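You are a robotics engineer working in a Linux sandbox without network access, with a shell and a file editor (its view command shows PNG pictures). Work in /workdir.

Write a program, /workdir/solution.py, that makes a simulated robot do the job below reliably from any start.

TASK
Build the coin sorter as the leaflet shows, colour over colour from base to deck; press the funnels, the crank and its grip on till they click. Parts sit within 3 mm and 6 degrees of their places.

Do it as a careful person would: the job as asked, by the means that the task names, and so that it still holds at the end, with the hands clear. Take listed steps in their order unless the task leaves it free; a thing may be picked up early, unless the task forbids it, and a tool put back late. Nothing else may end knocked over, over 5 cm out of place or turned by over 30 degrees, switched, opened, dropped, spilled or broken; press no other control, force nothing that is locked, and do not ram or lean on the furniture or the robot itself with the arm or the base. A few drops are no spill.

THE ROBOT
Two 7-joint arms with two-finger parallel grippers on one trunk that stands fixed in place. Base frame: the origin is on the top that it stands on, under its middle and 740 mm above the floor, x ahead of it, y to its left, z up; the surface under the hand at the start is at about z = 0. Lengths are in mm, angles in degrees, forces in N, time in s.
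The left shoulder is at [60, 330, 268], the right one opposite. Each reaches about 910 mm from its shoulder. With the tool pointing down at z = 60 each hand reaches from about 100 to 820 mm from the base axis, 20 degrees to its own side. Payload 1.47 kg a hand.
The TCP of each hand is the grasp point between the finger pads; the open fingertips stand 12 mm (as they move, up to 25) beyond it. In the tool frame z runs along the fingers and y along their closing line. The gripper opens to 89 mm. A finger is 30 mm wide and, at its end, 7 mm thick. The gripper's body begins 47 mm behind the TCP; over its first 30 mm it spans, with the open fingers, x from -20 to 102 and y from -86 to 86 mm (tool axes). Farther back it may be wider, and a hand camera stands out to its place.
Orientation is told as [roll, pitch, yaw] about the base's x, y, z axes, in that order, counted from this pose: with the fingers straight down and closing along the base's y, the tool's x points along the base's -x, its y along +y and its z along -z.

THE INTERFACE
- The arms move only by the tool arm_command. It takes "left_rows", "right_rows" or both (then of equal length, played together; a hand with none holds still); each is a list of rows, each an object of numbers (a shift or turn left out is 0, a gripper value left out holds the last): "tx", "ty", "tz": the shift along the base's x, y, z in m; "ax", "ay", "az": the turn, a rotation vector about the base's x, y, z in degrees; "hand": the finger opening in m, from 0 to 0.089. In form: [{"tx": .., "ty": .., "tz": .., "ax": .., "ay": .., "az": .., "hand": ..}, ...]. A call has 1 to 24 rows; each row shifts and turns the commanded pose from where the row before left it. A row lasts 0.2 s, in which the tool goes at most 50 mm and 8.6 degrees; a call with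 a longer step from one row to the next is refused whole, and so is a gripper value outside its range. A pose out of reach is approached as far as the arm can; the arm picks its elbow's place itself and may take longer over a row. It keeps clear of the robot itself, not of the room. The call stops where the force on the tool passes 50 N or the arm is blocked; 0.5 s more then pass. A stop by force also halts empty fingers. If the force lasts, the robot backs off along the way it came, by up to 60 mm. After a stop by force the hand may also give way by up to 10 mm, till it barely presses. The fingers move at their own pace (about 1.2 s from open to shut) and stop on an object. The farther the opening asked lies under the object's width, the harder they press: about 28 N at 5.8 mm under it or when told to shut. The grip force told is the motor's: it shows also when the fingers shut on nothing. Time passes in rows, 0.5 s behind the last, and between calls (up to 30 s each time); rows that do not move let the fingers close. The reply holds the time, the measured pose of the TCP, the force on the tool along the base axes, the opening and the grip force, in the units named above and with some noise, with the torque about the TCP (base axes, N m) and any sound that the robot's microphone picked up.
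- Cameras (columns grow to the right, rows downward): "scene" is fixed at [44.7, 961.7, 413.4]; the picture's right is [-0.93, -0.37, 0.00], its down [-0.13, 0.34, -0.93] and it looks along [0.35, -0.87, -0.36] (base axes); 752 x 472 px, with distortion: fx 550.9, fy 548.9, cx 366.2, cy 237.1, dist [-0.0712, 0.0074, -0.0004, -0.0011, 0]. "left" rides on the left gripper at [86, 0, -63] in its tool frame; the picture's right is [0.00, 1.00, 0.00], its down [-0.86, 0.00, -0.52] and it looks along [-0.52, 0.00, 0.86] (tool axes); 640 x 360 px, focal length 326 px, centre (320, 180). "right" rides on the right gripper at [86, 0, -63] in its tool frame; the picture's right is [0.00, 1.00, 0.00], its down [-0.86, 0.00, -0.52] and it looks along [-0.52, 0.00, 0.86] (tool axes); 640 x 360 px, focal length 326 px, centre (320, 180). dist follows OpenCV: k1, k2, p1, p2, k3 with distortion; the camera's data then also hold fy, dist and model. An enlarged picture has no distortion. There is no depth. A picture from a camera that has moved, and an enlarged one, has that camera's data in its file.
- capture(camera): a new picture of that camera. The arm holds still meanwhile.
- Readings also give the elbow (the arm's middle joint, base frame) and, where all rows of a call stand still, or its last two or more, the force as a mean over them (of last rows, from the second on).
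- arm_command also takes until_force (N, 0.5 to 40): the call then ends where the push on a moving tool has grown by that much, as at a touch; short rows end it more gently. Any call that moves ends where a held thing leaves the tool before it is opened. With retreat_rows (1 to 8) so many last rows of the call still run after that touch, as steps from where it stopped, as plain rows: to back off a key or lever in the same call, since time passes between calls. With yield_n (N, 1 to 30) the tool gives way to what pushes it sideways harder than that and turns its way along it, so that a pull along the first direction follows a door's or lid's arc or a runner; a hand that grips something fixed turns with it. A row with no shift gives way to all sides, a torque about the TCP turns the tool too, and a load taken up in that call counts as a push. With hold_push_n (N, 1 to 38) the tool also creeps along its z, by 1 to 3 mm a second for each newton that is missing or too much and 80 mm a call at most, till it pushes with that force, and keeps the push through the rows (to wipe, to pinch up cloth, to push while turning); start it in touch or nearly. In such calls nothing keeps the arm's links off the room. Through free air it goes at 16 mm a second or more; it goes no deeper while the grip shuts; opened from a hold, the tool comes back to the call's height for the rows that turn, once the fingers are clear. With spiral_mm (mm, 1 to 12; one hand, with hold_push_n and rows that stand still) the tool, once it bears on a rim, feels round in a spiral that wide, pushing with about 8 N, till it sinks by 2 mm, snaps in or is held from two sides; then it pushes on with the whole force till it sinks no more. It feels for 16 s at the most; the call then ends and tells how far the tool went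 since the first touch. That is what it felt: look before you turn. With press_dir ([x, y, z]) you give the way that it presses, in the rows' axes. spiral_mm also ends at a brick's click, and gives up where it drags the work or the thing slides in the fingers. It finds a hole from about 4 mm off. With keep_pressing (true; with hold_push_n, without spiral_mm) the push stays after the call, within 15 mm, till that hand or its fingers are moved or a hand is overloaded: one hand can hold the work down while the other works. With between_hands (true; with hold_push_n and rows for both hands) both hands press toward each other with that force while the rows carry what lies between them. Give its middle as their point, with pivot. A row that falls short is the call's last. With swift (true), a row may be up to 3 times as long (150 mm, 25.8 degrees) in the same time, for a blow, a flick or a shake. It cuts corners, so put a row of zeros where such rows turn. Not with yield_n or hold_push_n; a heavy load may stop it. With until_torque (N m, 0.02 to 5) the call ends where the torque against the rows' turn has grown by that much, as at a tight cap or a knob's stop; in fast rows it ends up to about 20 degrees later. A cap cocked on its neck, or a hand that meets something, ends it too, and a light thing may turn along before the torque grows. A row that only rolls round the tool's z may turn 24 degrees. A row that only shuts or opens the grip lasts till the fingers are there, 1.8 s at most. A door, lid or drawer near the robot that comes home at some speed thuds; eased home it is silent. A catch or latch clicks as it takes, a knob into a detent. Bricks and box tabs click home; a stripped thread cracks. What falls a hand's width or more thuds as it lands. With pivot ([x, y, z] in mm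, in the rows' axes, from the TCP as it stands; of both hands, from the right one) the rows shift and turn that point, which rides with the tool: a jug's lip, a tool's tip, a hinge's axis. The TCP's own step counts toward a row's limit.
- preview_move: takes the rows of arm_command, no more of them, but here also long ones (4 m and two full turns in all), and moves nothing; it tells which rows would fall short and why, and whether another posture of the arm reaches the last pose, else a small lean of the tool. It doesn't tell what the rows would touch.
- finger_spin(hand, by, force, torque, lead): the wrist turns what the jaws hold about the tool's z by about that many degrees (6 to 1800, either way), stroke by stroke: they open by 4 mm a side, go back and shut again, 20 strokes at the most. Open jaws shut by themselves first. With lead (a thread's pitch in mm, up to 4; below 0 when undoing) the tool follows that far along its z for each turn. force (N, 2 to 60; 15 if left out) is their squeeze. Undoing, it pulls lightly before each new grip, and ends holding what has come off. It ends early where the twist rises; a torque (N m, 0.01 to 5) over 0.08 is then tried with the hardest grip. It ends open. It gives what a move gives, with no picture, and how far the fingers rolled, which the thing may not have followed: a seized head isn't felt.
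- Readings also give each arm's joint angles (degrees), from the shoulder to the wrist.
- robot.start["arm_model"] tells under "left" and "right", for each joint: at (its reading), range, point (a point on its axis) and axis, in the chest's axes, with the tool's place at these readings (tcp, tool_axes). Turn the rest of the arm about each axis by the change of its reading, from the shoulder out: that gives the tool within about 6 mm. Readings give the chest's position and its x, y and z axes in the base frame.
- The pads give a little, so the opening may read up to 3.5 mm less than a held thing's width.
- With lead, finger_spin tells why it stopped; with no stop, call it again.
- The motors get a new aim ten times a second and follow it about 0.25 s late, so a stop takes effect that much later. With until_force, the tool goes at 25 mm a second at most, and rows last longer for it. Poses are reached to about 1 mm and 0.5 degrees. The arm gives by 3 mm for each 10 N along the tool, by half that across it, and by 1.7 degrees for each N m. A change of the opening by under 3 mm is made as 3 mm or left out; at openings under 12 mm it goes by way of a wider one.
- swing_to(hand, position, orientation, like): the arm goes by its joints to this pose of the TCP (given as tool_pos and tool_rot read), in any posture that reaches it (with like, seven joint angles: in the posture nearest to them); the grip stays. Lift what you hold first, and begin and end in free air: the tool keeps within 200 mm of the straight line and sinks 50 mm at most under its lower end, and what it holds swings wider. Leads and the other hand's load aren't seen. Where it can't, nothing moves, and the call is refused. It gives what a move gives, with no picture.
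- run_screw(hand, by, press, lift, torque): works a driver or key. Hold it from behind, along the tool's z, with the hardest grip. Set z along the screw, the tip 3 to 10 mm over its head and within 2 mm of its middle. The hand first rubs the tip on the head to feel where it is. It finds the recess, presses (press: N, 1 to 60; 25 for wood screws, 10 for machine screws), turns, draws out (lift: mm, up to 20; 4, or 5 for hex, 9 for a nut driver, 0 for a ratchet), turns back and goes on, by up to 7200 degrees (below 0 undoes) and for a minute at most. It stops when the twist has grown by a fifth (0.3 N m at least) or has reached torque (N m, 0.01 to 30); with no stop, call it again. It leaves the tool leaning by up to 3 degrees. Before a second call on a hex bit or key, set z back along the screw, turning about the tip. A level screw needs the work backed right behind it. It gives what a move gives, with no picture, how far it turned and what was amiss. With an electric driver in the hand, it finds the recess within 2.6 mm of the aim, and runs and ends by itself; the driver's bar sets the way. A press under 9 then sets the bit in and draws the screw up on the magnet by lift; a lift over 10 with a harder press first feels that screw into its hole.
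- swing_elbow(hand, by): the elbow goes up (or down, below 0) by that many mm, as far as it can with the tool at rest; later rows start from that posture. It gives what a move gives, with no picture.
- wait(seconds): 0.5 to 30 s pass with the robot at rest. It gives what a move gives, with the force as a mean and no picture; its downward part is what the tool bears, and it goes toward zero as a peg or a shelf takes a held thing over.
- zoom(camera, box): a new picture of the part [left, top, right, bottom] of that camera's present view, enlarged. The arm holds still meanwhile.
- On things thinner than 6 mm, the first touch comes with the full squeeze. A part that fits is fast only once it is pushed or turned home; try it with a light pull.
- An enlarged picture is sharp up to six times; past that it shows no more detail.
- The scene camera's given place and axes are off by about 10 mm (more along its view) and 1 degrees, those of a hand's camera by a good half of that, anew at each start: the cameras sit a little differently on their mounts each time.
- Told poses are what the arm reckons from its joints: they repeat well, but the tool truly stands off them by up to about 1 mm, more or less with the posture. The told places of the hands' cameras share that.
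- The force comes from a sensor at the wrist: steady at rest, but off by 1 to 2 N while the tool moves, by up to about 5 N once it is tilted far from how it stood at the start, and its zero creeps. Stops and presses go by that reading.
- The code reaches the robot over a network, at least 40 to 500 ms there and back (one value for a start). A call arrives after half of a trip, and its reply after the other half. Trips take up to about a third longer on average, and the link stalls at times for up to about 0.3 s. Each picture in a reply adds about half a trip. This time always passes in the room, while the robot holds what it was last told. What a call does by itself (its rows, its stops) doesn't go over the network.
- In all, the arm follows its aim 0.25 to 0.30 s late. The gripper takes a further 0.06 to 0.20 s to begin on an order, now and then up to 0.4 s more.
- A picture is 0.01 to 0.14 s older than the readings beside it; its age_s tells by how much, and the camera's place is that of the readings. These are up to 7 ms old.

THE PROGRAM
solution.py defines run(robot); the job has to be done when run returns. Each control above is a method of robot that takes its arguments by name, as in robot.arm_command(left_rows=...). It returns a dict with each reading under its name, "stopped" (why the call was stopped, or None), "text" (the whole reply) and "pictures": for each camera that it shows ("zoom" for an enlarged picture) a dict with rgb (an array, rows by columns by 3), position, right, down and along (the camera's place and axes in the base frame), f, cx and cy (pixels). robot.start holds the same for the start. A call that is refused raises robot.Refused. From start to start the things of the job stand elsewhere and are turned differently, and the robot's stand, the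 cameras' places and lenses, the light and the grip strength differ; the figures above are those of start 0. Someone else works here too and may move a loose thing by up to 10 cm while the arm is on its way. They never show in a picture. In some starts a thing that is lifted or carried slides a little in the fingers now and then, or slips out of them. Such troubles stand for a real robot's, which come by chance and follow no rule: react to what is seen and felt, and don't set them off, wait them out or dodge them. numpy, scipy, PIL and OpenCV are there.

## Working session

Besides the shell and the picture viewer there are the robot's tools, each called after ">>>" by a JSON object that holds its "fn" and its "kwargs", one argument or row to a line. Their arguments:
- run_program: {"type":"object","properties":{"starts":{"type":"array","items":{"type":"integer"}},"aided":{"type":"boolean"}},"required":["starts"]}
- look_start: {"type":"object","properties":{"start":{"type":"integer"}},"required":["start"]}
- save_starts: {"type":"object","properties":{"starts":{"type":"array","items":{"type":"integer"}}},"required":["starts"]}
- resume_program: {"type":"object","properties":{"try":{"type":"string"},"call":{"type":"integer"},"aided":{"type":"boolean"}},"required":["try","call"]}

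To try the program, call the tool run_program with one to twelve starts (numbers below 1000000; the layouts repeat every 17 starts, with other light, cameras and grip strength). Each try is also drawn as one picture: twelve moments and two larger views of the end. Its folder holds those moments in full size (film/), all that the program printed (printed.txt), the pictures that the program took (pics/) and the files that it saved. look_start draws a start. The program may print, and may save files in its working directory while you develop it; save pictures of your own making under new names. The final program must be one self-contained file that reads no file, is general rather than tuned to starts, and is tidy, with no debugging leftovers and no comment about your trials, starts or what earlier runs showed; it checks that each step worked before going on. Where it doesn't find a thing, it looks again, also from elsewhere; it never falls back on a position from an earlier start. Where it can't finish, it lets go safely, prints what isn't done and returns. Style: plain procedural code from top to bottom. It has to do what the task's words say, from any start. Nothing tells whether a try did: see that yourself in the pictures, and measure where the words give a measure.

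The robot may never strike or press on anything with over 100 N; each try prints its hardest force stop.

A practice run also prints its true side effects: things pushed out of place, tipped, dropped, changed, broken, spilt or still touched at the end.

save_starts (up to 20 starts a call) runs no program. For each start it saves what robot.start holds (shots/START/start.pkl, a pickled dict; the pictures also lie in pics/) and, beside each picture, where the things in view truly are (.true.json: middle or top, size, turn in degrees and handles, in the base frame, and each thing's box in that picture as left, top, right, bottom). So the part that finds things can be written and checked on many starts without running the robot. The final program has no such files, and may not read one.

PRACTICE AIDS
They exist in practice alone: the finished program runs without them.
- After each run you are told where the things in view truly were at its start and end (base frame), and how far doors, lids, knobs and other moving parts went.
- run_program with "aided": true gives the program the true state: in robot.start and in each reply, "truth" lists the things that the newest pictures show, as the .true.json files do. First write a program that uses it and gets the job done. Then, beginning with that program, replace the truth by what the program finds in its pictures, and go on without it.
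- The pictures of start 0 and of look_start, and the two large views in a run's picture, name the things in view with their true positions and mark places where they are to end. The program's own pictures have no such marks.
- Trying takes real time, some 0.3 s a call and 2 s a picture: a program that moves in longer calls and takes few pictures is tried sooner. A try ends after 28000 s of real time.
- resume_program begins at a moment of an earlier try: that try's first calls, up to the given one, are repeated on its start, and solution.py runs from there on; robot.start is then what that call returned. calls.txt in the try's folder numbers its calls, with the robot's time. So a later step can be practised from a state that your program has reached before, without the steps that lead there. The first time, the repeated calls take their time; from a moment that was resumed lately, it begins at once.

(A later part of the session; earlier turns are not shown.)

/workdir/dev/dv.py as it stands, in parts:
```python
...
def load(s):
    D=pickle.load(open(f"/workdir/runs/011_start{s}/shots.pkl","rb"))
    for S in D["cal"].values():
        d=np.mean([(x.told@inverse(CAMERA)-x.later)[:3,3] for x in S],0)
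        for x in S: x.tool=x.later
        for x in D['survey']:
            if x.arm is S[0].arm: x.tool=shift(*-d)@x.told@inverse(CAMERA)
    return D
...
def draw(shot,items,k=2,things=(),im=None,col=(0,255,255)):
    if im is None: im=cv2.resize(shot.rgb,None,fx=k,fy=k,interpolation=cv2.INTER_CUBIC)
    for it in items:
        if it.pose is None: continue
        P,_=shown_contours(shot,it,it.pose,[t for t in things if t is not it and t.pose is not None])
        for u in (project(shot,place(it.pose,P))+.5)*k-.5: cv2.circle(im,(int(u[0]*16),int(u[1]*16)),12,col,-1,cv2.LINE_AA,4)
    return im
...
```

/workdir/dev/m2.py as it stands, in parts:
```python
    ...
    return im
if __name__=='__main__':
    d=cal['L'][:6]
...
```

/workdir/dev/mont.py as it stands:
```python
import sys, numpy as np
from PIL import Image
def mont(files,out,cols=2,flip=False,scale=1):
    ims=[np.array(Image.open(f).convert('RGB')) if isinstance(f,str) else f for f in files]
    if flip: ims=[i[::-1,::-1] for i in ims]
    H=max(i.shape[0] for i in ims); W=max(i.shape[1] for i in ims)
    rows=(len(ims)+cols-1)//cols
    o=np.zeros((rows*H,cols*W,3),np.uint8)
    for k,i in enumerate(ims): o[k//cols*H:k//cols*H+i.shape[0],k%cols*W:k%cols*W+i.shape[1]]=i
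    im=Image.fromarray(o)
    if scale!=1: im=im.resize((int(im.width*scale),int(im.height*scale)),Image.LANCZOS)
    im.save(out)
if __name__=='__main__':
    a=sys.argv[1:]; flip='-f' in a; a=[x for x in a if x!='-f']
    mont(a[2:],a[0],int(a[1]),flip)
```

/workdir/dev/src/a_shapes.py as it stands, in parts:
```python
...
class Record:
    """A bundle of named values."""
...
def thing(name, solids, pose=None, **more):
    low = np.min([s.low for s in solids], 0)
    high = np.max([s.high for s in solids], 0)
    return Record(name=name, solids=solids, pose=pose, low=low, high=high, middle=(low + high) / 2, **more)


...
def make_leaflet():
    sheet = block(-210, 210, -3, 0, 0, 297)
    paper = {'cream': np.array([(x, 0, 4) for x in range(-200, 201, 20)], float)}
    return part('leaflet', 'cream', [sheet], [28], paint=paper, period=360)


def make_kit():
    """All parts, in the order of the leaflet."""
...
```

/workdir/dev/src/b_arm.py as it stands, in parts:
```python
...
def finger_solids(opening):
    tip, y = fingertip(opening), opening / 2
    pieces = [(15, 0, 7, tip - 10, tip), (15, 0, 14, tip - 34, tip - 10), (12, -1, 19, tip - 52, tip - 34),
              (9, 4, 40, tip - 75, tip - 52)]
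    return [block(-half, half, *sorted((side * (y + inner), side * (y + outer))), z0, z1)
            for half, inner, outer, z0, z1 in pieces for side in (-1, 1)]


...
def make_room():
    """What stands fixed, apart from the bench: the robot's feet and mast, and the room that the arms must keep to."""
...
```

```bash
cd /workdir; wc runs/014_start0/log.txt; grep -v "^ *[0-9.]* #[0-9]* *|" runs/014_start0/log.txt | grep -v "bear " | cut -c1-190 | head -150
```

```text
  423  8876 49140 runs/014_start0/log.txt
  59.4 #36   find base (shot1) = (0.00,None)  
  59.4 #36   find base (shot2) = (0.56,<[343.1  93.3 -13. ] z[  0   0 100] a-89.9>)  
  59.4 #36   find base (shot3) = (0.00,None)  
  59.4 #36   find base (shot4) = (0.56,<[345.7  94.2 -10.2] z[  0   0 100] a-90.0>)  
  59.4 #36   find base (shot5) = (0.34,<[344.5  87.4  -4.9] z[  0   0 100] a-89.8>)  
  59.4 #36   find base (shot6) = (0.00,None)  
  59.4 #36   find base (shot7) = (0.00,None)  
  59.4 #36   find base (shot8) = (0.20,<[336.6  96.3  -8.6] z[  0   0 100] a-90.1>)  
  88.9 #53    find base (shot9) = (0.45,<[344.2  93.  -15. ] z[  0   0 100] a-89.9>)  
  88.9 #53    find base (shot10) = (0.57,<[340.1  92.  -15.4] z[  0   0 100] a-89.8>)  
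  88.9 #53    find base (shot11) = (0.53,<[345.3  84.8 -15.4] z[  0   0 100] a-89.7>)  
  88.9 #53    find base (shot12) = (0.17,<[342.1  87.1  -5. ] z[  0   0 100] a-89.6>)  
  88.9 #53    find base (shot13) = (0.42,<[352.6  93.3 -13.6] z[  0   0 100] a-89.8>)  
  88.9 #53   calibrate left = None 0.76 <[344.7  89.8   0. ] z[  0   0 100] a-90.0> mount [ -1.6   1.4 -14.9] [3s]
 120.8 #70    find base (shot14) = (0.46,<[351.   86.6 -12. ] z[  0   0 100] a-90.2>)  
 120.8 #70    find base (shot15) = (0.59,<[339.5  83.8 -11. ] z[  0   0 100] a-90.1>)  
 120.8 #70    find base (shot16) = (0.62,<[343.1  98.2 -11.2] z[  0   0 100] a-90.2>)  
 120.8 #70    find base (shot17) = (0.56,<[352.6  97.5  -8.2] z[  0   0 100] a-90.1>)  
 120.8 #70    find base (shot18) = (0.57,<[356.   87.6  -7.5] z[  0   0 100] a-90.2>)  
 120.8 #70   calibrate right = None 0.73 <[345.5  89.7  -0. ] z[  0   0 100] a-90.3> mount [  1.9  -0.7 -13.6] [3s]
 120.8 #70   find leaflet (shot1,shot2,shot3,shot4,shot5,shot6,shot7,shot8) = (0.74,<[549.5  98.5   4.4] z[47  0 88] a89.8>)  
 120.8 #70   find deck (shot1,shot2,shot3,shot4,shot5,shot6,shot7,shot8) = (0.74,<[430.3 434.9  22.3] z[  0   0 100] a-89.9>)  
 120.8 #70   find hopper ring (shot1,shot2,shot3,shot4,shot5,shot6,shot7,shot8) = (0.62,<[268.9 292.9  10.7] z[  0   0 100] a-0.1>)  
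 120.8 #70   find star wheel (shot1,shot2,shot3,shot4,shot5,shot6,shot7,shot8) = (0.73,<[221.9 479.5   9.2] z[  0   0 100] a71.7>)  
 120.8 #70   find green funnel (shot1,shot2,shot3,shot4,shot5,shot6,shot7,shot8) = (0.63,<[ 259.1 -139.3    7.5] z[  0   0 100] a3.0>)  [3s]
 120.8 #70   find red funnel (shot1,shot2,shot3,shot4,shot5,shot6,shot7,shot8) = (0.63,<[ 274.1 -282.5    6.7] z[  0   0 100] a-4.6>)  [2s]
 120.8 #70   find blue funnel (shot1,shot2,shot3,shot4,shot5,shot6,shot7,shot8) = (0.56,<[253.2 -64.7   5.9] z[  0   0 100] a5.6>)  [3s]
 120.8 #70   find orange funnel (shot1,shot2,shot3,shot4,shot5,shot6,shot7,shot8) = (0.78,<[ 167.1 -240.7   -4.8] z[  0   0 100] a-2.2>)  [5s]
 120.8 #70   find green tube (shot1,shot2,shot3,shot4,shot5,shot6,shot7,shot8) = (0.71,<[360.8 -57.7   9.7] z[  0   0 100] a1.9>)  
 120.8 #70   find red tube (shot1,shot2,shot3,shot4,shot5,shot6,shot7,shot8) = (0.73,<[ 464.8 -151.    -3.1] z[  0   0 100] a-16.7>)  
 120.8 #70   find blue tube (shot1,shot2,shot3,shot4,shot5,shot6,shot7,shot8) = (0.71,<[ 334.4 -285.3    4.9] z[  0   0 100] a-5.4>)  
 120.8 #70   find orange tube (shot1,shot2,shot3,shot4,shot5,shot6,shot7,shot8) = (0.71,<[ 365.1 -125.     8.8] z[  0   0 100] a-4.9>)  
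 120.8 #70   find pillar (shot1,shot2,shot3,shot4,shot5,shot6,shot7,shot8) = (0.69,<[ 406.5 -285.8    5.6] z[  0   0 100] a1.3>)  
 120.8 #70   find pillar (shot1,shot2,shot3,shot4,shot5,shot6,shot7,shot8) = (0.66,<[408.  -85.7   9. ] z[  0   0 100] a-4.7>)  
 120.8 #70   find pillar (shot1,shot2,shot3,shot4,shot5,shot6,shot7,shot8) = (0.65,<[ 407.  -216.5   10.3] z[  0   0 100] a2.3>)  
 120.8 #70   find pillar (shot1,shot2,shot3,shot4,shot5,shot6,shot7,shot8) = (0.64,<[ 407.1 -151.3    9.4] z[  0   0 100] a0.1>)  
 120.8 #70   find crank (shot1,shot2,shot3,shot4,shot5,shot6,shot7,shot8) = (0.64,<[390.2 304.2  11.1] z[  0   0 100] a-6.2>)  [24s]
 120.8 #70   find grip (shot1,shot2,shot3,shot4,shot5,shot6,shot7,shot8) = (0.72,<[477.7  38.4  14.2] z[98 21  0] a102.0>)  [9s]
 120.8 #70   > attempt green tube
 120.8 #70    plan_transfer green tube = plan right c36 tool <[360.8 -57.7  72.6] z[   0    0 -100] a136.9> q[ 10.  -8.  31. 137.   6.  51. -99.]  [2s]
 120.8 #70    > take green tube
 155.9 #74     follow green tube (shot19) = True 0.93 <[360.4 -57.4   9.1] z[  0   0 100] a-41.5> 
 160.7 #77     follow green tube (shot19,shot20) = True 0.84 <[360.5 -57.5   8.9] z[  0   0 100] a-38.9> 
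 174.3 #84    carry right = None <[315.3 119.8 197.3] z[   0    0 -100] a164.7> [ 30.  12.  33. 109.  -8.  61. -99.] 
 180.9 #87    measure_load shot21 d [-0.   0.8  0.6] [ 0.2  0.5 -0. ] share 0.92 fits 1 w 24.8
 180.9 #87    measure_anchor base = True 0.85 <[345.5  90.6   0.5] z[  0   0 100] a-90.3> 
 197.3 #99    push_home <[314.7 120.   72.5] z[   1    0 -100] a164.6> = True <[314.8 119.9  72.4] z[   0    0 -100] a164.6> 
 203.4 #104   sits_right green tube (shot22) = True 0.93 off [ 0.3 -0.9  0.4] (0.70,0.62) 
 203.4 #104  > attempt red tube
 203.4 #104   plan_transfer red tube = plan right c48 tool <[ 468.5 -152.1   60.3] z[-25   7 -97] a163.3> q[ -12.   15.   31.  111.    1.   68. -144.]  [3s]
 203.4 #104   > take red tube
 211.8 #108    follow red tube (shot23) = True 0.86 <[ 464.5 -150.2    0.6] z[  0   1 100] a-14.3> 
 217.1 #111    follow red tube (shot23,shot24) = True 0.66 <[ 464.8 -149.9    0.6] z[  0   1 100] a-11.8> 
 231.3 #119   carry right = None <[319.   60.9 199.5] z[-26   0 -97] a179.5> [  18.   10.   36.  110.    6.   70. -129.] 
 237.0 #122   measure_load shot25 d [-0.5  0.9  0.8] [0.  0.6 0. ] share 0.92 fits 1 w 25.6
 237.0 #122   measure_anchor base = True 0.83 <[345.6  90.8   0.3] z[  0   0 100] a-90.2> 
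 253.7 #134   push_home <[318.6  60.   74.8] z[-25   0 -97] a179.4> = True <[318.6  60.3  74.4] z[-25   0 -97] a179.4> 
 259.7 #139   sits_right red tube (shot26) = True 0.94 off [ 0.2 -0.9  0.7] (0.93,0.54) 
 259.7 #139  > attempt blue tube
 259.7 #139   plan_transfer blue tube = plan right c43 tool <[ 334.4 -285.3   67.7] z[   0    0 -100] a129.6> q[  -1.  -35.   10.  159.    7.   56. -126.]  
 259.7 #139   > take blue tube
 266.1 #143    follow blue tube (shot27) = True 0.93 <[ 335.4 -284.7    8.4] z[  1   1 100] a-49.9> 
 270.9 #146    follow blue tube (shot27,shot28) = True 0.71 <[ 335.7 -284.5    8.3] z[  1   0 100] a-56.4> 
 284.5 #153   carry right = None <[375.4  60.7 198. ] z[   0    0 -100] a179.7> [  28.    9.   25.  112.   -4.   60. -126.] 
 290.3 #156   measure_load shot29 d [ 0.4  1.  -0.4] [-0.2  0.4  0. ] share 0.86 fits 1 w 28.1
 290.3 #156   measure_anchor base = True 0.84 <[345.2  91.    0.4] z[  0   0 100] a-90.3> 
 306.9 #168   push_home <[375.2  60.   72.1] z[   1    0 -100] a179.6> = True <[375.3  60.2  72.3] z[   1   -1 -100] a179.6> 
 312.8 #173   sits_right blue tube (shot30) = True 0.90 off [ 0.6 -1.2  1. ] (1.36,0.66) 
 312.8 #173  > attempt orange tube
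 312.8 #173   plan_transfer orange tube = plan right c42 tool <[ 365.1 -125.    71.4] z[   0    0 -100] a175.1> q[  12.  -16.   22.  144.    7.   51. -147.]  
 312.8 #173   > take orange tube
 320.3 #177    follow orange tube (shot31) = True 0.95 <[ 364.2 -123.6    9. ] z[  0   0 100] a-6.1> 
 325.0 #180    follow orange tube (shot31,shot32) = True 0.68 <[ 364.3 -123.5    8.9] z[  0   0 100] a-7.2> 
 338.6 #187   carry right = None <[375.1 120.9 197.8] z[   0    0 -100] a-150.1> [  36.   18.   21.  101.   -7.   63. -150.] 
 345.1 #190   measure_load shot33 d [-0.1  1.   0.3] [ 0.3  0.5 -0.1] share 0.88 fits 1 w 31.0
 345.1 #190   measure_anchor base = True 0.88 <[344.7  91.1   0.6] z[  0   0 100] a-90.2> 
 361.3 #202   push_home <[374.9 119.9  72.7] z[   1    1 -100] a-150.2> = True <[375.  120.4  72.7] z[   1    1 -100] a-150.2> 
 367.8 #207   sits_right orange tube (shot34) = True 0.92 off [ 1.1 -0.6  0.6] (1.16,0.51) 
 367.8 #207  > attempt green funnel
 367.8 #207   plan_transfer green funnel = plan right c45 tool <[ 259.1 -139.3   43.9] z[   0    0 -100] a153.0> q[  11.  -41.   32.  159.   24.   60. -129.]  [3s]
 367.8 #207   > take green funnel
 375.8 #211    follow green funnel (shot35) = True 0.44 <[ 262.1 -142.3   -2.4] z[  0   0 100] a-26.7> 
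 375.8 #211   take green funnel !! the green funnel lies otherwise than it seemed
 375.8 #211  attempt green funnel !! the green funnel lies otherwise than it seemed
 375.8 #211  > withdraw right
 380.0 #214  > attempt red funnel
 380.0 #214   plan_transfer red funnel = plan right c56 tool <[ 276.9 -284.5   43.7] z[-21  15 -97] a145.5> q[  -6.  -31.    5.  155.   12.   69. -153.]  [3s]
 380.0 #214   > take red funnel
 387.2 #218    follow red funnel (shot36) = True 0.87 <[ 273.2 -282.9    9.4] z[  0   0 100] a-34.6> 
 393.4 #221    follow red funnel (shot36,shot37) = True 0.56 <[ 273.2 -282.9    9.3] z[  0   0 100] a-33.0> 
 407.7 #228   carry right = None <[317.5  60.4 172.3] z[-25   7 -97] a164.8> [  27.    8.   24.  117.   12.   62. -119.] 
 412.2 #231   measure_load shot38 d [ 0.5  0.8 -0.3] [0.4 0.6 0.4] share 0.80 fits 1 w 42.5
 412.2 #231   measure_anchor base = True 0.83 <[345.4  90.1   0.2] z[  0   0 100] a-90.2> 
 481.4 #281   push_home <[318.1  58.4 102.1] z[-24   7 -97] a164.9> = False <[318.8  59.2 104.7] z[-24   7 -97] a164.8> 
 484.6 #284   measure_load shot39 d [ 0.2  0.1 -0.2] [-0.   0.3 -0.1] share 0.77 fits 1 w 42.5
 484.6 #284   measure_anchor base = True 0.84 <[345.4  90.    0.1] z[  0   0 100] a-90.2> 
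 552.9 #334   push_home <[318.1  58.2 101.8] z[-23   7 -97] a164.8> = False <[319.   58.8 104.5] z[-23   8 -97] a164.9> 
 556.9 #337   measure_load shot40 d [ 0.2 -0.  -0.1] [-0.   0.3 -0. ] share 0.80 fits 1 w 42.5
 556.9 #337   measure_anchor base = True 0.83 <[345.6  90.1   0.1] z[  0   0 100] a-90.2> 
 587.4 #361   push_home <[319.9  58.4 101.7] z[-23   7 -97] a164.8> = True <[317.9  58.8 103.3] z[-23   7 -97] a164.9> 
 593.6 #366   sits_right red funnel (shot41) = True 0.89 off [-0.2  0.2  1.5] (1.57,0.66) 
 593.6 #366  > attempt blue funnel
 593.6 #366   plan_transfer blue funnel = plan right c34 tool <[253.2 -64.7  42.3] z[   0    0 -100] a155.6> q[  31.  -24.   23.  151.   12.   53. -111.]  
 593.6 #366   > take blue funnel
 600.2 #370    follow blue funnel (shot42) = True 0.89 <[250.8 -63.4  10.1] z[  0   0 100] a-17.8> 
 606.5 #373    follow blue funnel (shot42,shot43) = True 0.69 <[251.1 -63.5   9.1] z[  0   0 100] a-17.5> 
 619.2 #380   carry right = None <[375.5  60.2 171.3] z[   0    0 -100] a164.8> [  28.   11.   24.  115.   -5.   56. -110.] 
 623.0 #383   measure_load shot44 d [ 0.8  0.9 -0.4] [0.3 0.5 0. ] share 0.72 fits 1 w 43.9
 623.0 #383   measure_anchor base = True 0.80 <[345.5  90.8   0.3] z[  0   0 100] a-90.4> 
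 692.7 #433   push_home <[375.5  59.6 101.2] z[   1    0 -100] a165.0> = True <[375.8  60.4 103.4] z[   1    0 -100] a165.0> 
 698.2 #438   sits_right blue funnel (shot45) = False 0.81 off [-0.   0.2  2.3] (2.28,0.60) 
 698.2 #438  > attempt orange funnel
 698.2 #438   plan_transfer orange funnel = plan right c80 tool <[ 173.  -237.6   31. ] z[-44 -23 -87] a27.8> q[  7. -20.  25. 146.   8.  82.  -3.]  [6s]
 698.2 #438   > take orange funnel
 710.3 #442    follow orange funnel (shot46) = True 0.46 <[ 164.  -241.6   -3. ] z[  2   1 100] a-149.4> 
 717.6 #445    follow orange funnel (shot46,shot47) = False 0.29 <[ 164.  -241.6   -3. ] z[  2   1 100] a-149.4> 
 717.6 #445   take orange funnel !! the orange funnel is not where it was
 717.6 #445  attempt orange funnel !! the orange funnel is not where it was
 717.6 #445  > withdraw right
 722.7 #448  > locate orange funnel
 722.7 #449   REFUSED swing_to it found no way there; nothing moved [  2. -71.  20. 147.   6. 113. 129.]
 734.6 #455   find orange funnel (shot48,shot49) = (0.69,<[ 170.4 -147.5   -0.2] z[  0   0 100] a1.0>)  
 734.6 #455   > inspect orange funnel
 743.8 #461    find orange funnel (shot50,shot51) = (0.84,<[ 169.8 -146.9    0.9] z[  0   0 100] a1.3>)  
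 743.8 #461   inspect orange funnel = True  
 743.8 #461  > attempt green funnel
 743.8 #461   plan_transfer green funnel = plan right c55 tool <[ 265.5 -143.    34.6] z[-25   5 -97] a168.3> q[  10.  -21.   19.  147.   18.   66. -150.]  [4s]
 743.8 #461   > take green funnel
 754.2 #465    follow green funnel (shot52) = False 0.46 <[ 262.1 -142.3   -2.4] z[  0   0 100] a-11.7> 
 754.2 #465   take green funnel !! the green funnel is not where it was
 754.2 #465  attempt green funnel !! the green funnel is not where it was
 754.2 #465  > withdraw right
 758.7 #468  > locate green funnel
 769.0 #474   find green funnel (shot53,shot54) = (0.60,<[ 256.5 -139.5    5.5] z[11 -9 99] a70.7>)  
 769.0 #474   > inspect green funnel
 779.5 #480    find green funnel (shot55,shot56) = (0.84,<[ 257.6 -138.6    8.8] z[  0   0 100] a-2.0>)  
 779.5 #480   inspect green funnel = True  
 779.5 #480  > attempt orange funnel
 779.5 #480   plan_transfer orange funnel = plan right c61 tool <[ 170.6 -143.5   37.9] z[ -6 -25 -97] a-103.7> q[ 13. -40.  48. 151.  23.  74. 144.]  [4s]
 779.5 #480   > take orange funnel
 792.0 #484    follow orange funnel (shot57) = True 0.91 <[ 169.2 -146.6    1.3] z[  0   0 100] a76.2> 
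 798.6 #487    follow orange funnel (shot57,shot58) = True 0.63 <[ 169.1 -146.7    1.7] z[  0   0 100] a72.5> 
 814.4 #494   carry right = None <[375.6 117.1 172.6] z[  0  26 -97] a89.6> [ 19.  12.  35. 118.   3.  40. -39.] 
 818.1 #497   measure_load shot59 d [-1.2  0.7 -2.3] [0.6 2.6 0.6] share 0.65 fits 3 w 42.5
 818.1 #497   measure_anchor base = True 0.86 <[344.9  90.3   0.8] z[  0   0 100] a-90.2> 
 843.6 #517   push_home <[373.9 119.5 101.5] z[  2  21 -98] a89.5> = True <[374.  120.8 102.4] z[  2  22 -98] a89.6> 
 849.2 #522   sits_right orange funnel (shot60) = True 0.86 off [0.1 0.3 0.6] (0.68,0.43) 
 849.2 #522  > attempt green funnel
 849.2 #522   plan_transfer green funnel = plan right c49 tool <[ 257.6 -138.6   45.2] z[   0    0 -100] a58.0> q[  8. -42.  35. 159.  26.  61. -36.]  
 849.2 #522   > take green funnel
```

View /workdir/runs/014_start0/film.png

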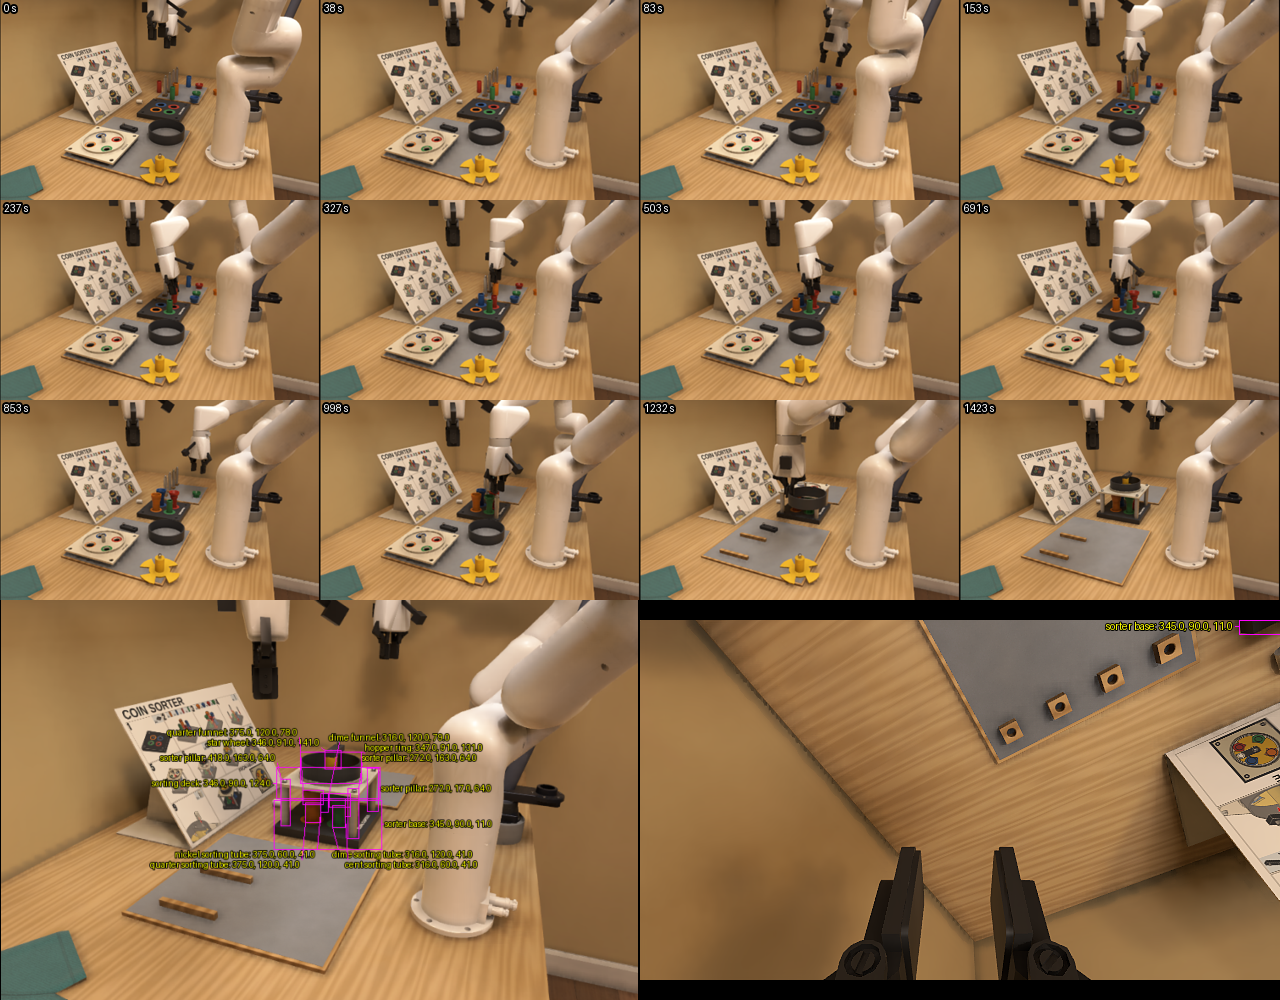

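```bash
cd /workdir; grep -v "^ *[0-9.]* #[0-9]* *|" runs/014_start0/log.txt | grep -v "bear " | cut -c1-170 | tail -n +151
```

```text
 855.6 #526    follow green funnel (shot61) = True 0.88 <[ 257.9 -138.5    9.6] z[  0   0 100] a-124.3> 
 861.8 #529    follow green funnel (shot61,shot62) = True 0.82 <[ 257.8 -138.6    9.3] z[  0   0 100] a-123.2> 
 875.3 #536   carry right = None <[315.1 120.6 171. ] z[   0    0 -100] a134.7> [ 24.  16.  40. 111. -12.  57. -65.] 
 878.9 #539   measure_load shot63 d [ 0.9  0.9 -0.4] [0.5 0.5 0. ] share 0.77 fits 1 w 43.6
 878.9 #539   measure_anchor base = True 0.83 <[345.4  90.5   0.9] z[  0   0 100] a-90.3> 
 949.2 #589   push_home <[315.2 119.6 101.4] z[   1    0 -100] a134.5> = True <[315.5 119.8 103.5] z[   1    0 -100] a134.5> 
 954.5 #594   sits_right green funnel (shot64) = False 0.78 off [-0.4  0.1  2.2] (2.25,0.54) 
 954.5 #594  > attempt pillar
 954.5 #594   plan_transfer pillar = plan right c38 tool <[ 406.5 -285.8  104.6] z[   0    0 -100] a76.3> q[ -2. -21.   9. 144.   4.  56. -72.]  
 954.5 #594   > take pillar
 962.3 #598    follow pillar (shot65) = True 0.93 <[ 407.9 -284.8    9.1] z[  0   0 100] a-100.1> 
 966.4 #601    follow pillar (shot65,shot66) = True 0.90 <[ 407.7 -284.9    9. ] z[  0   0 100] a-99.7> 
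 979.9 #608   carry right = None <[272.6 164.4 234.1] z[   0    0 -100] a150.0> [ 55.  14.  13.  99.  -3.  68. -81.] 
 985.6 #611   measure_load shot67 d [ 1.2  1.  -1.1] [ 0.7 -0.1 -0. ] share 0.85 fits 1 w 17.6
 985.6 #611   measure_anchor base = True 0.82 <[345.4  90.    0.7] z[  0   0 100] a-90.3> 
 994.9 #617   push_home <[273.1 161.9 107.7] z[   0    1 -100] a150.0> = True <[272.6 162.3 108.4] z[   0    1 -100] a150.0> 
1000.6 #622   sits_right pillar (shot68) = True 0.94 off [ 0.2 -0.4  1.1] (1.13,0.25) 
1000.6 #622  > attempt pillar
1000.6 #622   plan_transfer pillar = plan right c45 tool <[408.  -85.7 108. ] z[   0    0 -100] a115.3> q[ 57.  -6. -22. 130.  -3.  56. -78.]  [2s]
1000.6 #622   > take pillar
1007.5 #626    follow pillar (shot69) = True 0.78 <[408.2 -86.1   9.5] z[  0   0 100] a-64.4> 
1011.6 #629    follow pillar (shot69,shot70) = True 0.74 <[408.2 -86.5   8.7] z[  0   0 100] a-68.7> 
1027.3 #636   carry right = None <[271.7  17.4 234.4] z[   0    0 -100] a-15.3> [ 74. -13. -14. 129.  -4.  63.  77.] 
1033.1 #639   measure_load shot71 d [-0.1  0.7 -0.1] [0.8 0.3 0. ] share 0.87 fits 1 w 18.0
1033.1 #639   measure_anchor base = True 0.82 <[345.6  89.    0.8] z[  0   0 100] a-90.1> 
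1042.4 #645   push_home <[272.7  17.4 109.1] z[  -1   -1 -100] a-14.9> = True <[272.1  17.7 108.5] z[   0   -1 -100] a-14.9> 
1048.4 #650   sits_right pillar (shot72) = True 0.93 off [-0.1  0.5 -0.9] (0.90,0.45) 
1048.4 #650  > attempt pillar
1048.4 #650   plan_transfer pillar = plan right c40 tool <[ 406.9 -216.5  109.3] z[   0    0 -100] a-57.7> q[  5. -18.  12. 141.   5.  57.  72.]  
1048.4 #650   > take pillar
1055.3 #654    follow pillar (shot73) = True 0.88 <[ 407.1 -219.5   11.1] z[  0   0 100] a116.9> 
1059.7 #657    follow pillar (shot73,shot74) = True 0.85 <[ 406.8 -218.9   10.2] z[  0   0 100] a116.5> 
1073.5 #664   carry right = None <[418.5  16.2 233.8] z[   0    0 -100] a-30.1> [ 26.   6.  18. 110.  -2.  65.  75.] 
1080.0 #667   measure_load shot75 d [-0.1  0.4 -0.2] [ 0.5 -0.2  0. ] share 0.87 fits 1 w 18.0
1080.0 #667   measure_anchor base = True 0.78 <[344.8  90.5   0.4] z[  0   0 100] a-90.2> 
1099.2 #681   push_home <[418.   18.4 108.1] z[   0   -1 -100] a-30.0> = True <[418.3  18.4 109.5] z[   0   -1 -100] a-30.0> 
1105.2 #686   sits_right pillar (shot76) = True 0.91 off [0.6 0.8 1.1] (1.50,0.15) 
1105.2 #686  > attempt pillar
1105.2 #686   plan_transfer pillar = plan right c43 tool <[ 407.1 -151.3  108.4] z[   0    0 -100] a-44.9> q[ 27. -13.   1. 137.   0.  56.  72.]  [2s]
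1105.2 #686   > take pillar
1112.2 #690    follow pillar (shot77) = True 0.86 <[ 407.2 -153.4   10.7] z[  0   0 100] a128.3> 
1116.3 #693    follow pillar (shot77,shot78) = True 0.90 <[ 407.2 -153.3   10.8] z[  0   0 100] a128.0> 
1130.8 #700   carry right = None <[417.7 163.4 234.3] z[   0    0 -100] a-15.4> [46. 28. 11. 79. -5. 74. 72.] 
1137.3 #703   measure_load shot79 d [-1.9  0.7  1.8] [0.5 0.4 0. ] share 0.90 fits 1 w 17.6
1137.3 #703   measure_anchor base = True 0.80 <[344.7  89.4   0.1] z[  0   0 100] a-90.3> 
1144.2 #707   push_home <[420.  162.8 110.2] z[  -1   -1 -100] a-15.4> = True <[419.9 163.2 110.2] z[  -1    0 -100] a-15.4> 
1150.2 #712   sits_right pillar (shot80) = True 0.89 off [-0.5  0.6  0.1] (0.53,0.26) 
1150.2 #712  > attempt deck
1150.2 #712   plan_transfer deck = plan left c53 tool <[430.3 434.9  56.2] z[   0    0 -100] a-119.9> q[  16.  -13.  -31.  140.   -9.   51. -129.]  
1166.4 #719   measure_anchor base = True 0.88 <[344.9  89.9  -0.2] z[  0   0 100] a-90.1> 
1166.4 #719   > take deck
1172.5 #723    follow deck (shot83) = True 0.79 <[429.4 434.1  21.2] z[  0   0 100] a-89.9> 
1178.0 #726    follow deck (shot83,shot84) = True 0.75 <[429.5 434.2  21.2] z[  0   0 100] a-89.9> 
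1190.9 #733   carry left = None <[345.2  90.8 178. ] z[   0   -1 -100] a-120.2> [ 48. -15.  -8. 141.  -2.  54. -78.] 
1193.2 #736   measure_load shot85 d [-0.4  0.2  0.4] [ 0.1 -0.1 -0. ] share 0.64 fits 1 w 11.9
1202.4 #742   push_home <[345.3  90.3 141.4] z[   0   -1 -100] a-120.2> = True <[345.6  90.4 142.3] z[   0    0 -100] a-120.0> 
1208.5 #747   sits_right deck (shot86) = True 0.73 off [0.2 0.4 1.2] (1.25,0.21) 
1208.5 #747  > attempt hopper ring
1208.5 #747   plan_transfer hopper ring = plan left c41 tool <[327.4 308.5  49.3] z[   0    0 -100] a-75.1> q[ 12. -38.  -7. 161.  -5.  56. -66.]  
1208.5 #747   > take hopper ring
1215.5 #751    follow hopper ring (shot87) = True 0.89 <[268.  292.4   8.8] z[  0   0 100] a9.5> 
1221.5 #754    follow hopper ring (shot87,shot88) = True 0.85 <[267.8 292.5   8.7] z[  0   0 100] a10.1> 
1236.5 #762   carry left = None <[360.3 148.6 183.4] z[   0    0 -100] a-14.9> [ 35. -20.  -3. 144.  -1.  56.  17.] 
1238.9 #765   measure_load shot89 d [-0.2  0.4  0.2] [-0.3 -0.2  0. ] share 0.83 fits 1 w 4.7
1238.9 #765   measure_anchor deck = True 0.66 <[346.2  90.2 107.7] z[  0   0 100] a-89.9> 
1254.7 #777   push_home <[362.  149.  153.8] z[   0    1 -100] a-15.0> = True <[361.8 149.1 153. ] z[   0    0 -100] a-15.1> 
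1260.1 #782   sits_right hopper ring (shot90) = True 0.82 off [-0.2  0.3  0. ] (0.44,0.25) 
1260.1 #782  > attempt star wheel
1260.1 #782   plan_transfer star wheel = plan left c58 tool <[226.8 478.   59.7] z[-32  11 -94] a161.7> q[-19. -29.  -3. 154. -15.  71. 147.]  
1260.1 #782   > take star wheel
1267.7 #786    follow star wheel (shot91) = True 0.82 <[221.8 479.8   8.4] z[  0   0 100] a-18.5> 
1273.1 #789    follow star wheel (shot91,shot92) = True 0.81 <[222.  479.8   8.6] z[  0   0 100] a-18.4> 
1288.0 #797   carry left = None <[341.8  90.1 218.2] z[ 34   0 -94] a0.3> [ 45. -29.   2. 150. -19.  46.  59.] 
1290.3 #800   measure_load shot93 d [-0.5  0.2 -0.1] [0.2 0.4 0.1] share 0.78 fits 1 w 25.9
1290.3 #800   measure_anchor deck = True 0.88 <[345.8  90.4 107.9] z[  0   0 100] a-90.0> 
1307.5 #812   push_home <[342.   90.6 165.6] z[ 34   0 -94] a0.3> = True <[341.7  91.  164.4] z[ 34   0 -94] a0.2> 
1313.5 #817   sits_right star wheel (shot94) = True 0.76 off [-0.3  0.1 -0.5] (0.51,0.36) 
1313.5 #817  > attempt crank
1313.5 #817   plan_transfer crank = plan left c44 tool <[393.1 303.9  38.6] z[   0    0 -100] a-6.2> q[ 32. -24. -27. 150. -13.  53.   9.]  
1313.5 #817   > take crank
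1319.3 #821    follow crank (shot95) = True 0.79 <[390.2 303.8  10.4] z[  0   0 100] a-6.5> 
1325.8 #824    follow crank (shot95,shot96) = True 0.72 <[390.  303.7   9.6] z[  0   0 100] a-6.4> 
1340.4 #832   carry left = None <[345.8  87.3 221.3] z[   0    0 -100] a-90.0> [ 65. -19. -23. 136.  -8.  62. -43.] 
1342.8 #835   measure_load shot97 d [-0.4  0.3  2.7] [-0.1 -3.4 -0.4] share 0.70 fits 1 w 22.0
1342.8 #835   measure_anchor star wheel = True 0.75 <[345.8  90.3 114. ] z[  0   0 100] a-90.2> 
1373.3 #859   push_home <[346.2  87.9 186.4] z[   0   -6 -100] a-90.7> = True <[345.6  88.2 186.3] z[   0   -6 -100] a-90.7> 
1379.5 #864   sits_right crank (shot98) = True 0.75 off [0.5 0.  0.9] (0.96,0.74) 
1379.5 #864  > attempt grip
1379.5 #864   > inspect grip
1388.4 #870    find grip (shot99,shot100) = (0.56,<[478.   37.6  10.4] z[98 20  3] a101.4>)  
1388.4 #870   inspect grip = True  
1388.4 #870   plan_transfer grip = None  
1388.4 #870  attempt grip !! the grip cannot be reached
1388.4 #870  > withdraw left
1393.4 #873  > attempt grip
1393.4 #873   > inspect grip
1401.1 #879    find grip (shot101,shot102) = (0.63,<[478.   37.6  10.4] z[98 20  2] a101.6>)  
1401.1 #879   inspect grip = True  
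1401.1 #879   plan_transfer grip = None  
1401.1 #879  attempt grip !! the grip cannot be reached
1401.1 #879  > withdraw left
1405.7 #882  > attempt grip
1405.7 #882   > inspect grip
1413.4 #888    find grip (shot103,shot104) = (0.56,<[477.9  37.5  10.8] z[98 20  3] a101.3>)  
1413.4 #888   inspect grip = True  
1413.4 #888   plan_transfer grip = None  
1413.4 #888  attempt grip !! the grip cannot be reached
1413.4 #888  > withdraw left
1422.7 #892  end; cpu 143 wall 739
```

```bash
cd /workdir; awk '$1>412 && $1<482 || $1>557 && $1<588 || $1>623 && $1<660|| $1>818 && $1<845' runs/014_start0/log.txt | cut -c1-150
```

```text
 412.2 #231   measure_load shot38 d [ 0.5  0.8 -0.3] [0.4 0.6 0.4] share 0.80 fits 1 w 42.5
 412.2 #231   measure_anchor base = True 0.83 <[345.4  90.1   0.2] z[  0   0 100] a-90.2> 
 417.6 #234       | arm_command stopped in row 7 (right hand): the force on the tool changed by as much as was asked; the commanded pose now lies on t
 420.5 #236       | arm_command stopped in row 3 (right hand): the force on the tool changed by as much as was asked; the commanded pose now lies on t
 423.1 #238       | arm_command stopped in row 2 (right hand): the force on the tool changed by as much as was asked; the commanded pose now lies on t
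 425.9 #240       | arm_command stopped in row 2 (right hand): the force on the tool changed by as much as was asked; the commanded pose now lies on t
 428.6 #242       | arm_command stopped in row 2 (right hand): the force on the tool changed by as much as was asked; the commanded pose now lies on t
 431.4 #244       | arm_command stopped in row 2 (right hand): the force on the tool changed by as much as was asked; the commanded pose now lies on t
 434.2 #246       | arm_command stopped in row 2 (right hand): the force on the tool changed by as much as was asked; the commanded pose now lies on t
 436.9 #248       | arm_command stopped in row 2 (right hand): the force on the tool changed by as much as was asked; the commanded pose now lies on t
 439.6 #250       | arm_command stopped in row 2 (right hand): the force on the tool changed by as much as was asked; the commanded pose now lies on t
 442.4 #252       | arm_command stopped in row 2 (right hand): the force on the tool changed by as much as was asked; the commanded pose now lies on t
 445.1 #254       | arm_command stopped in row 2 (right hand): the force on the tool changed by as much as was asked; the commanded pose now lies on t
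 447.8 #256       | arm_command stopped in row 2 (right hand): the force on the tool changed by as much as was asked; the commanded pose now lies on t
 450.4 #258       | arm_command stopped in row 2 (right hand): the force on the tool changed by as much as was asked; the commanded pose now lies on t
 453.1 #260       | arm_command stopped in row 2 (right hand): the force on the tool changed by as much as was asked; the commanded pose now lies on t
 455.9 #262       | arm_command stopped in row 2 (right hand): the force on the tool changed by as much as was asked; the commanded pose now lies on t
 458.7 #264       | arm_command stopped in row 2 (right hand): the force on the tool changed by as much as was asked; the commanded pose now lies on t
 461.4 #266       | arm_command stopped in row 2 (right hand): the force on the tool changed by as much as was asked; the commanded pose now lies on t
 464.1 #268       | arm_command stopped in row 2 (right hand): the force on the tool changed by as much as was asked; the commanded pose now lies on t
 466.8 #270       | arm_command stopped in row 2 (right hand): the force on the tool changed by as much as was asked; the commanded pose now lies on t
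 469.5 #272       | arm_command stopped in row 2 (right hand): the force on the tool changed by as much as was asked; the commanded pose now lies on t
 472.2 #274       | arm_command stopped in row 2 (right hand): the force on the tool changed by as much as was asked; the commanded pose now lies on t
 474.7 #276       | arm_command stopped in row 2 (right hand): the force on the tool changed by as much as was asked; the commanded pose now lies on t
 477.3 #278       | arm_command stopped in row 2 (right hand): the force on the tool changed by as much as was asked; the commanded pose now lies on t
 480.1 #280       | arm_command stopped in row 2 (right hand): the force on the tool changed by as much as was asked; the commanded pose now lies on t
 481.4 #281   push_home <[318.1  58.4 102.1] z[-24   7 -97] a164.9> = False <[318.8  59.2 104.7] z[-24   7 -97] a164.8> 
 561.8 #340       | arm_command stopped in row 7 (right hand): the force on the tool changed by as much as was asked; the commanded pose now lies on t
 564.9 #342       | arm_command stopped in row 4 (right hand): the force on the tool changed by as much as was asked; the commanded pose now lies on t
 567.6 #344       | arm_command stopped in row 2 (right hand): the force on the tool changed by as much as was asked; the commanded pose now lies on t
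 568.9 #345      bear 5: at [319.4  58.6 105. ] aim [319.9  58.4 104.9] F [-0.9  0.3  2.5] w 42.5
 571.2 #347      bear 10: at [319.2  58.8 104.8] aim [319.6  58.5 104.1] F [-1.2  0.5  2.9] w 42.5
 573.5 #349      bear 15: at [319.2  59.5 104.1] aim [319.2  58.6 102. ] F [-2.1 -0.2  6.7] w 42.5
 575.8 #351      bear 20: at [319.   59.9 103.9] aim [318.6  58.7  99.5] F [-2.1 -1.3 10.8] w 42.5
 578.1 #353      bear 25: at [319.2  60.2 103.8] aim [318.   58.6  96.8] F [-2.4 -1.5 14.3] w 42.5
 579.2 #354       | arm_command heard: snap
 580.5 #355      bear 1: at [319.   60.2 103.1] aim [317.3  58.5  93.9] F [-4.  -2.9 19.8] w 42.5
 582.8 #357      bear 1: at [318.7  59.9 103.2] aim [317.3  58.1  96.9] F [-2.7 -1.7 14.7] w 42.5
 585.1 #359      bear 1: at [318.   59.2 103.2] aim [317.3  57.8  99.8] F [-1.3 -0.2  8.6] w 42.5
 587.4 #361   push_home <[319.9  58.4 101.7] z[-23   7 -97] a164.8> = True <[317.9  58.8 103.3] z[-23   7 -97] a164.9> 
 628.1 #386       | arm_command stopped in row 8 (right hand): the force on the tool changed by as much as was asked; the commanded pose now lies on t
 631.1 #388       | arm_command stopped in row 3 (right hand): the force on the tool changed by as much as was asked; the commanded pose now lies on t
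 633.8 #390       | arm_command stopped in row 2 (right hand): the force on the tool changed by as much as was asked; the commanded pose now lies on t
 636.4 #392       | arm_command stopped in row 2 (right hand): the force on the tool changed by as much as was asked; the commanded pose now lies on t
 639.2 #394       | arm_command stopped in row 2 (right hand): the force on the tool changed by as much as was asked; the commanded pose now lies on t
 641.9 #396       | arm_command stopped in row 2 (right hand): the force on the tool changed by as much as was asked; the commanded pose now lies on t
 644.6 #398       | arm_command stopped in row 2 (right hand): the force on the tool changed by as much as was asked; the commanded pose now lies on t
 647.4 #400       | arm_command stopped in row 2 (right hand): the force on the tool changed by as much as was asked; the commanded pose now lies on t
 650.1 #402       | arm_command stopped in row 2 (right hand): the force on the tool changed by as much as was asked; the commanded pose now lies on t
 652.9 #404       | arm_command stopped in row 2 (right hand): the force on the tool changed by as much as was asked; the commanded pose now lies on t
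 655.6 #406       | arm_command stopped in row 2 (right hand): the force on the tool changed by as much as was asked; the commanded pose now lies on t
 658.4 #408       | arm_command stopped in row 2 (right hand): the force on the tool changed by as much as was asked; the commanded pose now lies on t
 818.1 #497   measure_load shot59 d [-1.2  0.7 -2.3] [0.6 2.6 0.6] share 0.65 fits 3 w 42.5
 818.1 #497   measure_anchor base = True 0.86 <[344.9  90.3   0.8] z[  0   0 100] a-90.2> 
 823.6 #500       | arm_command stopped in row 8 (right hand): the force on the tool changed by as much as was asked; the commanded pose now lies on t
 827.2 #503      bear 5: at [374.1 120.  103.5] aim [373.9 119.5 100.5] F [0.3 0.5 4.5] w 42.5
 829.6 #505      bear 10: at [374.1 120.  103.5] aim [373.9 119.6 100.3] F [0.  0.4 4.5] w 42.5
 831.9 #507      bear 15: at [374.9 121.4 103.1] aim [374.  119.9  98.7] F [0.2 0.  7.4] w 42.5
 834.3 #509      bear 20: at [374.8 121.7 103. ] aim [374.  120.1  96.5] F [0.3 0.  8.8] w 42.5
 835.3 #510       | arm_command heard: snap
 836.6 #511      bear 1: at [375.2 122.5 101.8] aim [374.1 120.4  93.5] F [-1.9 -2.4 14.1] w 42.5
 839.0 #513      bear 1: at [374.8 122.  101.9] aim [373.8 119.8  96.4] F [-0.8 -0.3  9.5] w 42.5
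 841.3 #515      bear 1: at [374.1 120.8 102.3] aim [373.7 119.5  98.9] F [0.3 1.4 4.7] w 42.5
 843.6 #517   push_home <[373.9 119.5 101.5] z[  2  21 -98] a89.5> = True <[374.  120.8 102.4] z[  2  22 -98] a89.6> 
```

```bash
cd /workdir/dev; cat > rs.py <<'P'
from dv import *
import glob as _g
def rundir(n,s=None):
    g=_g.glob(f'/workdir/runs/{int(n):03d}_start{"*" if s is None else s}'); return g[0]
def getshot(d,n):
    D=pickle.load(open(f'{d}/shot{n}.pkl','rb'))
    arm=Record(name=D['arm'],mount=D['mount'],gains=D['gains'],load=None)
    kit=make_kit()
    for p,q in zip(kit,D['poses']): p.pose=q
    room=make_room()
    for name,pose in D['room']:
        if name=='leaflet': L=make_leaflet(); L.pose=pose; room.append(L)
    s=Record(arm=arm,rgb=cv2.imdecode(D['png'],1),tool=D['tool'],focal=D['focal'],centre=D['centre'],fingers=thing('fingers',finger_solids(D['opening']),D['tool']),layers={},kit=kit,room=room,n=n,D=D)
    return s
def named(s,name): return next(p for p in s.kit if p.name==name)
def others(s,item): return [p for p in s.kit+s.room if p.pose is not None and p is not item and p.name!='bounds']
if __name__=='__main__':
    a=sys.argv[1:]; raw='-r' in a; a=[x for x in a if x!='-r']; d=rundir(*a[0].split(':')); ims=[]
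    for n in a[1:]:
        s=getshot(d,int(n)); K=[p for p in s.kit if p.pose is not None]
        im=s.rgb.copy() if raw else cv2.resize(draw(s,K,things=K),None,fx=.5,fy=.5,interpolation=cv2.INTER_AREA)
        cv2.putText(im,n,(4,16),0,.5,(255,255,0),1); ims.append(im)
    mont(ims,'/tmp/v.png',2)
P
python rs.py 14 35 46 47 99 100 97
```

```text
(no output)
```

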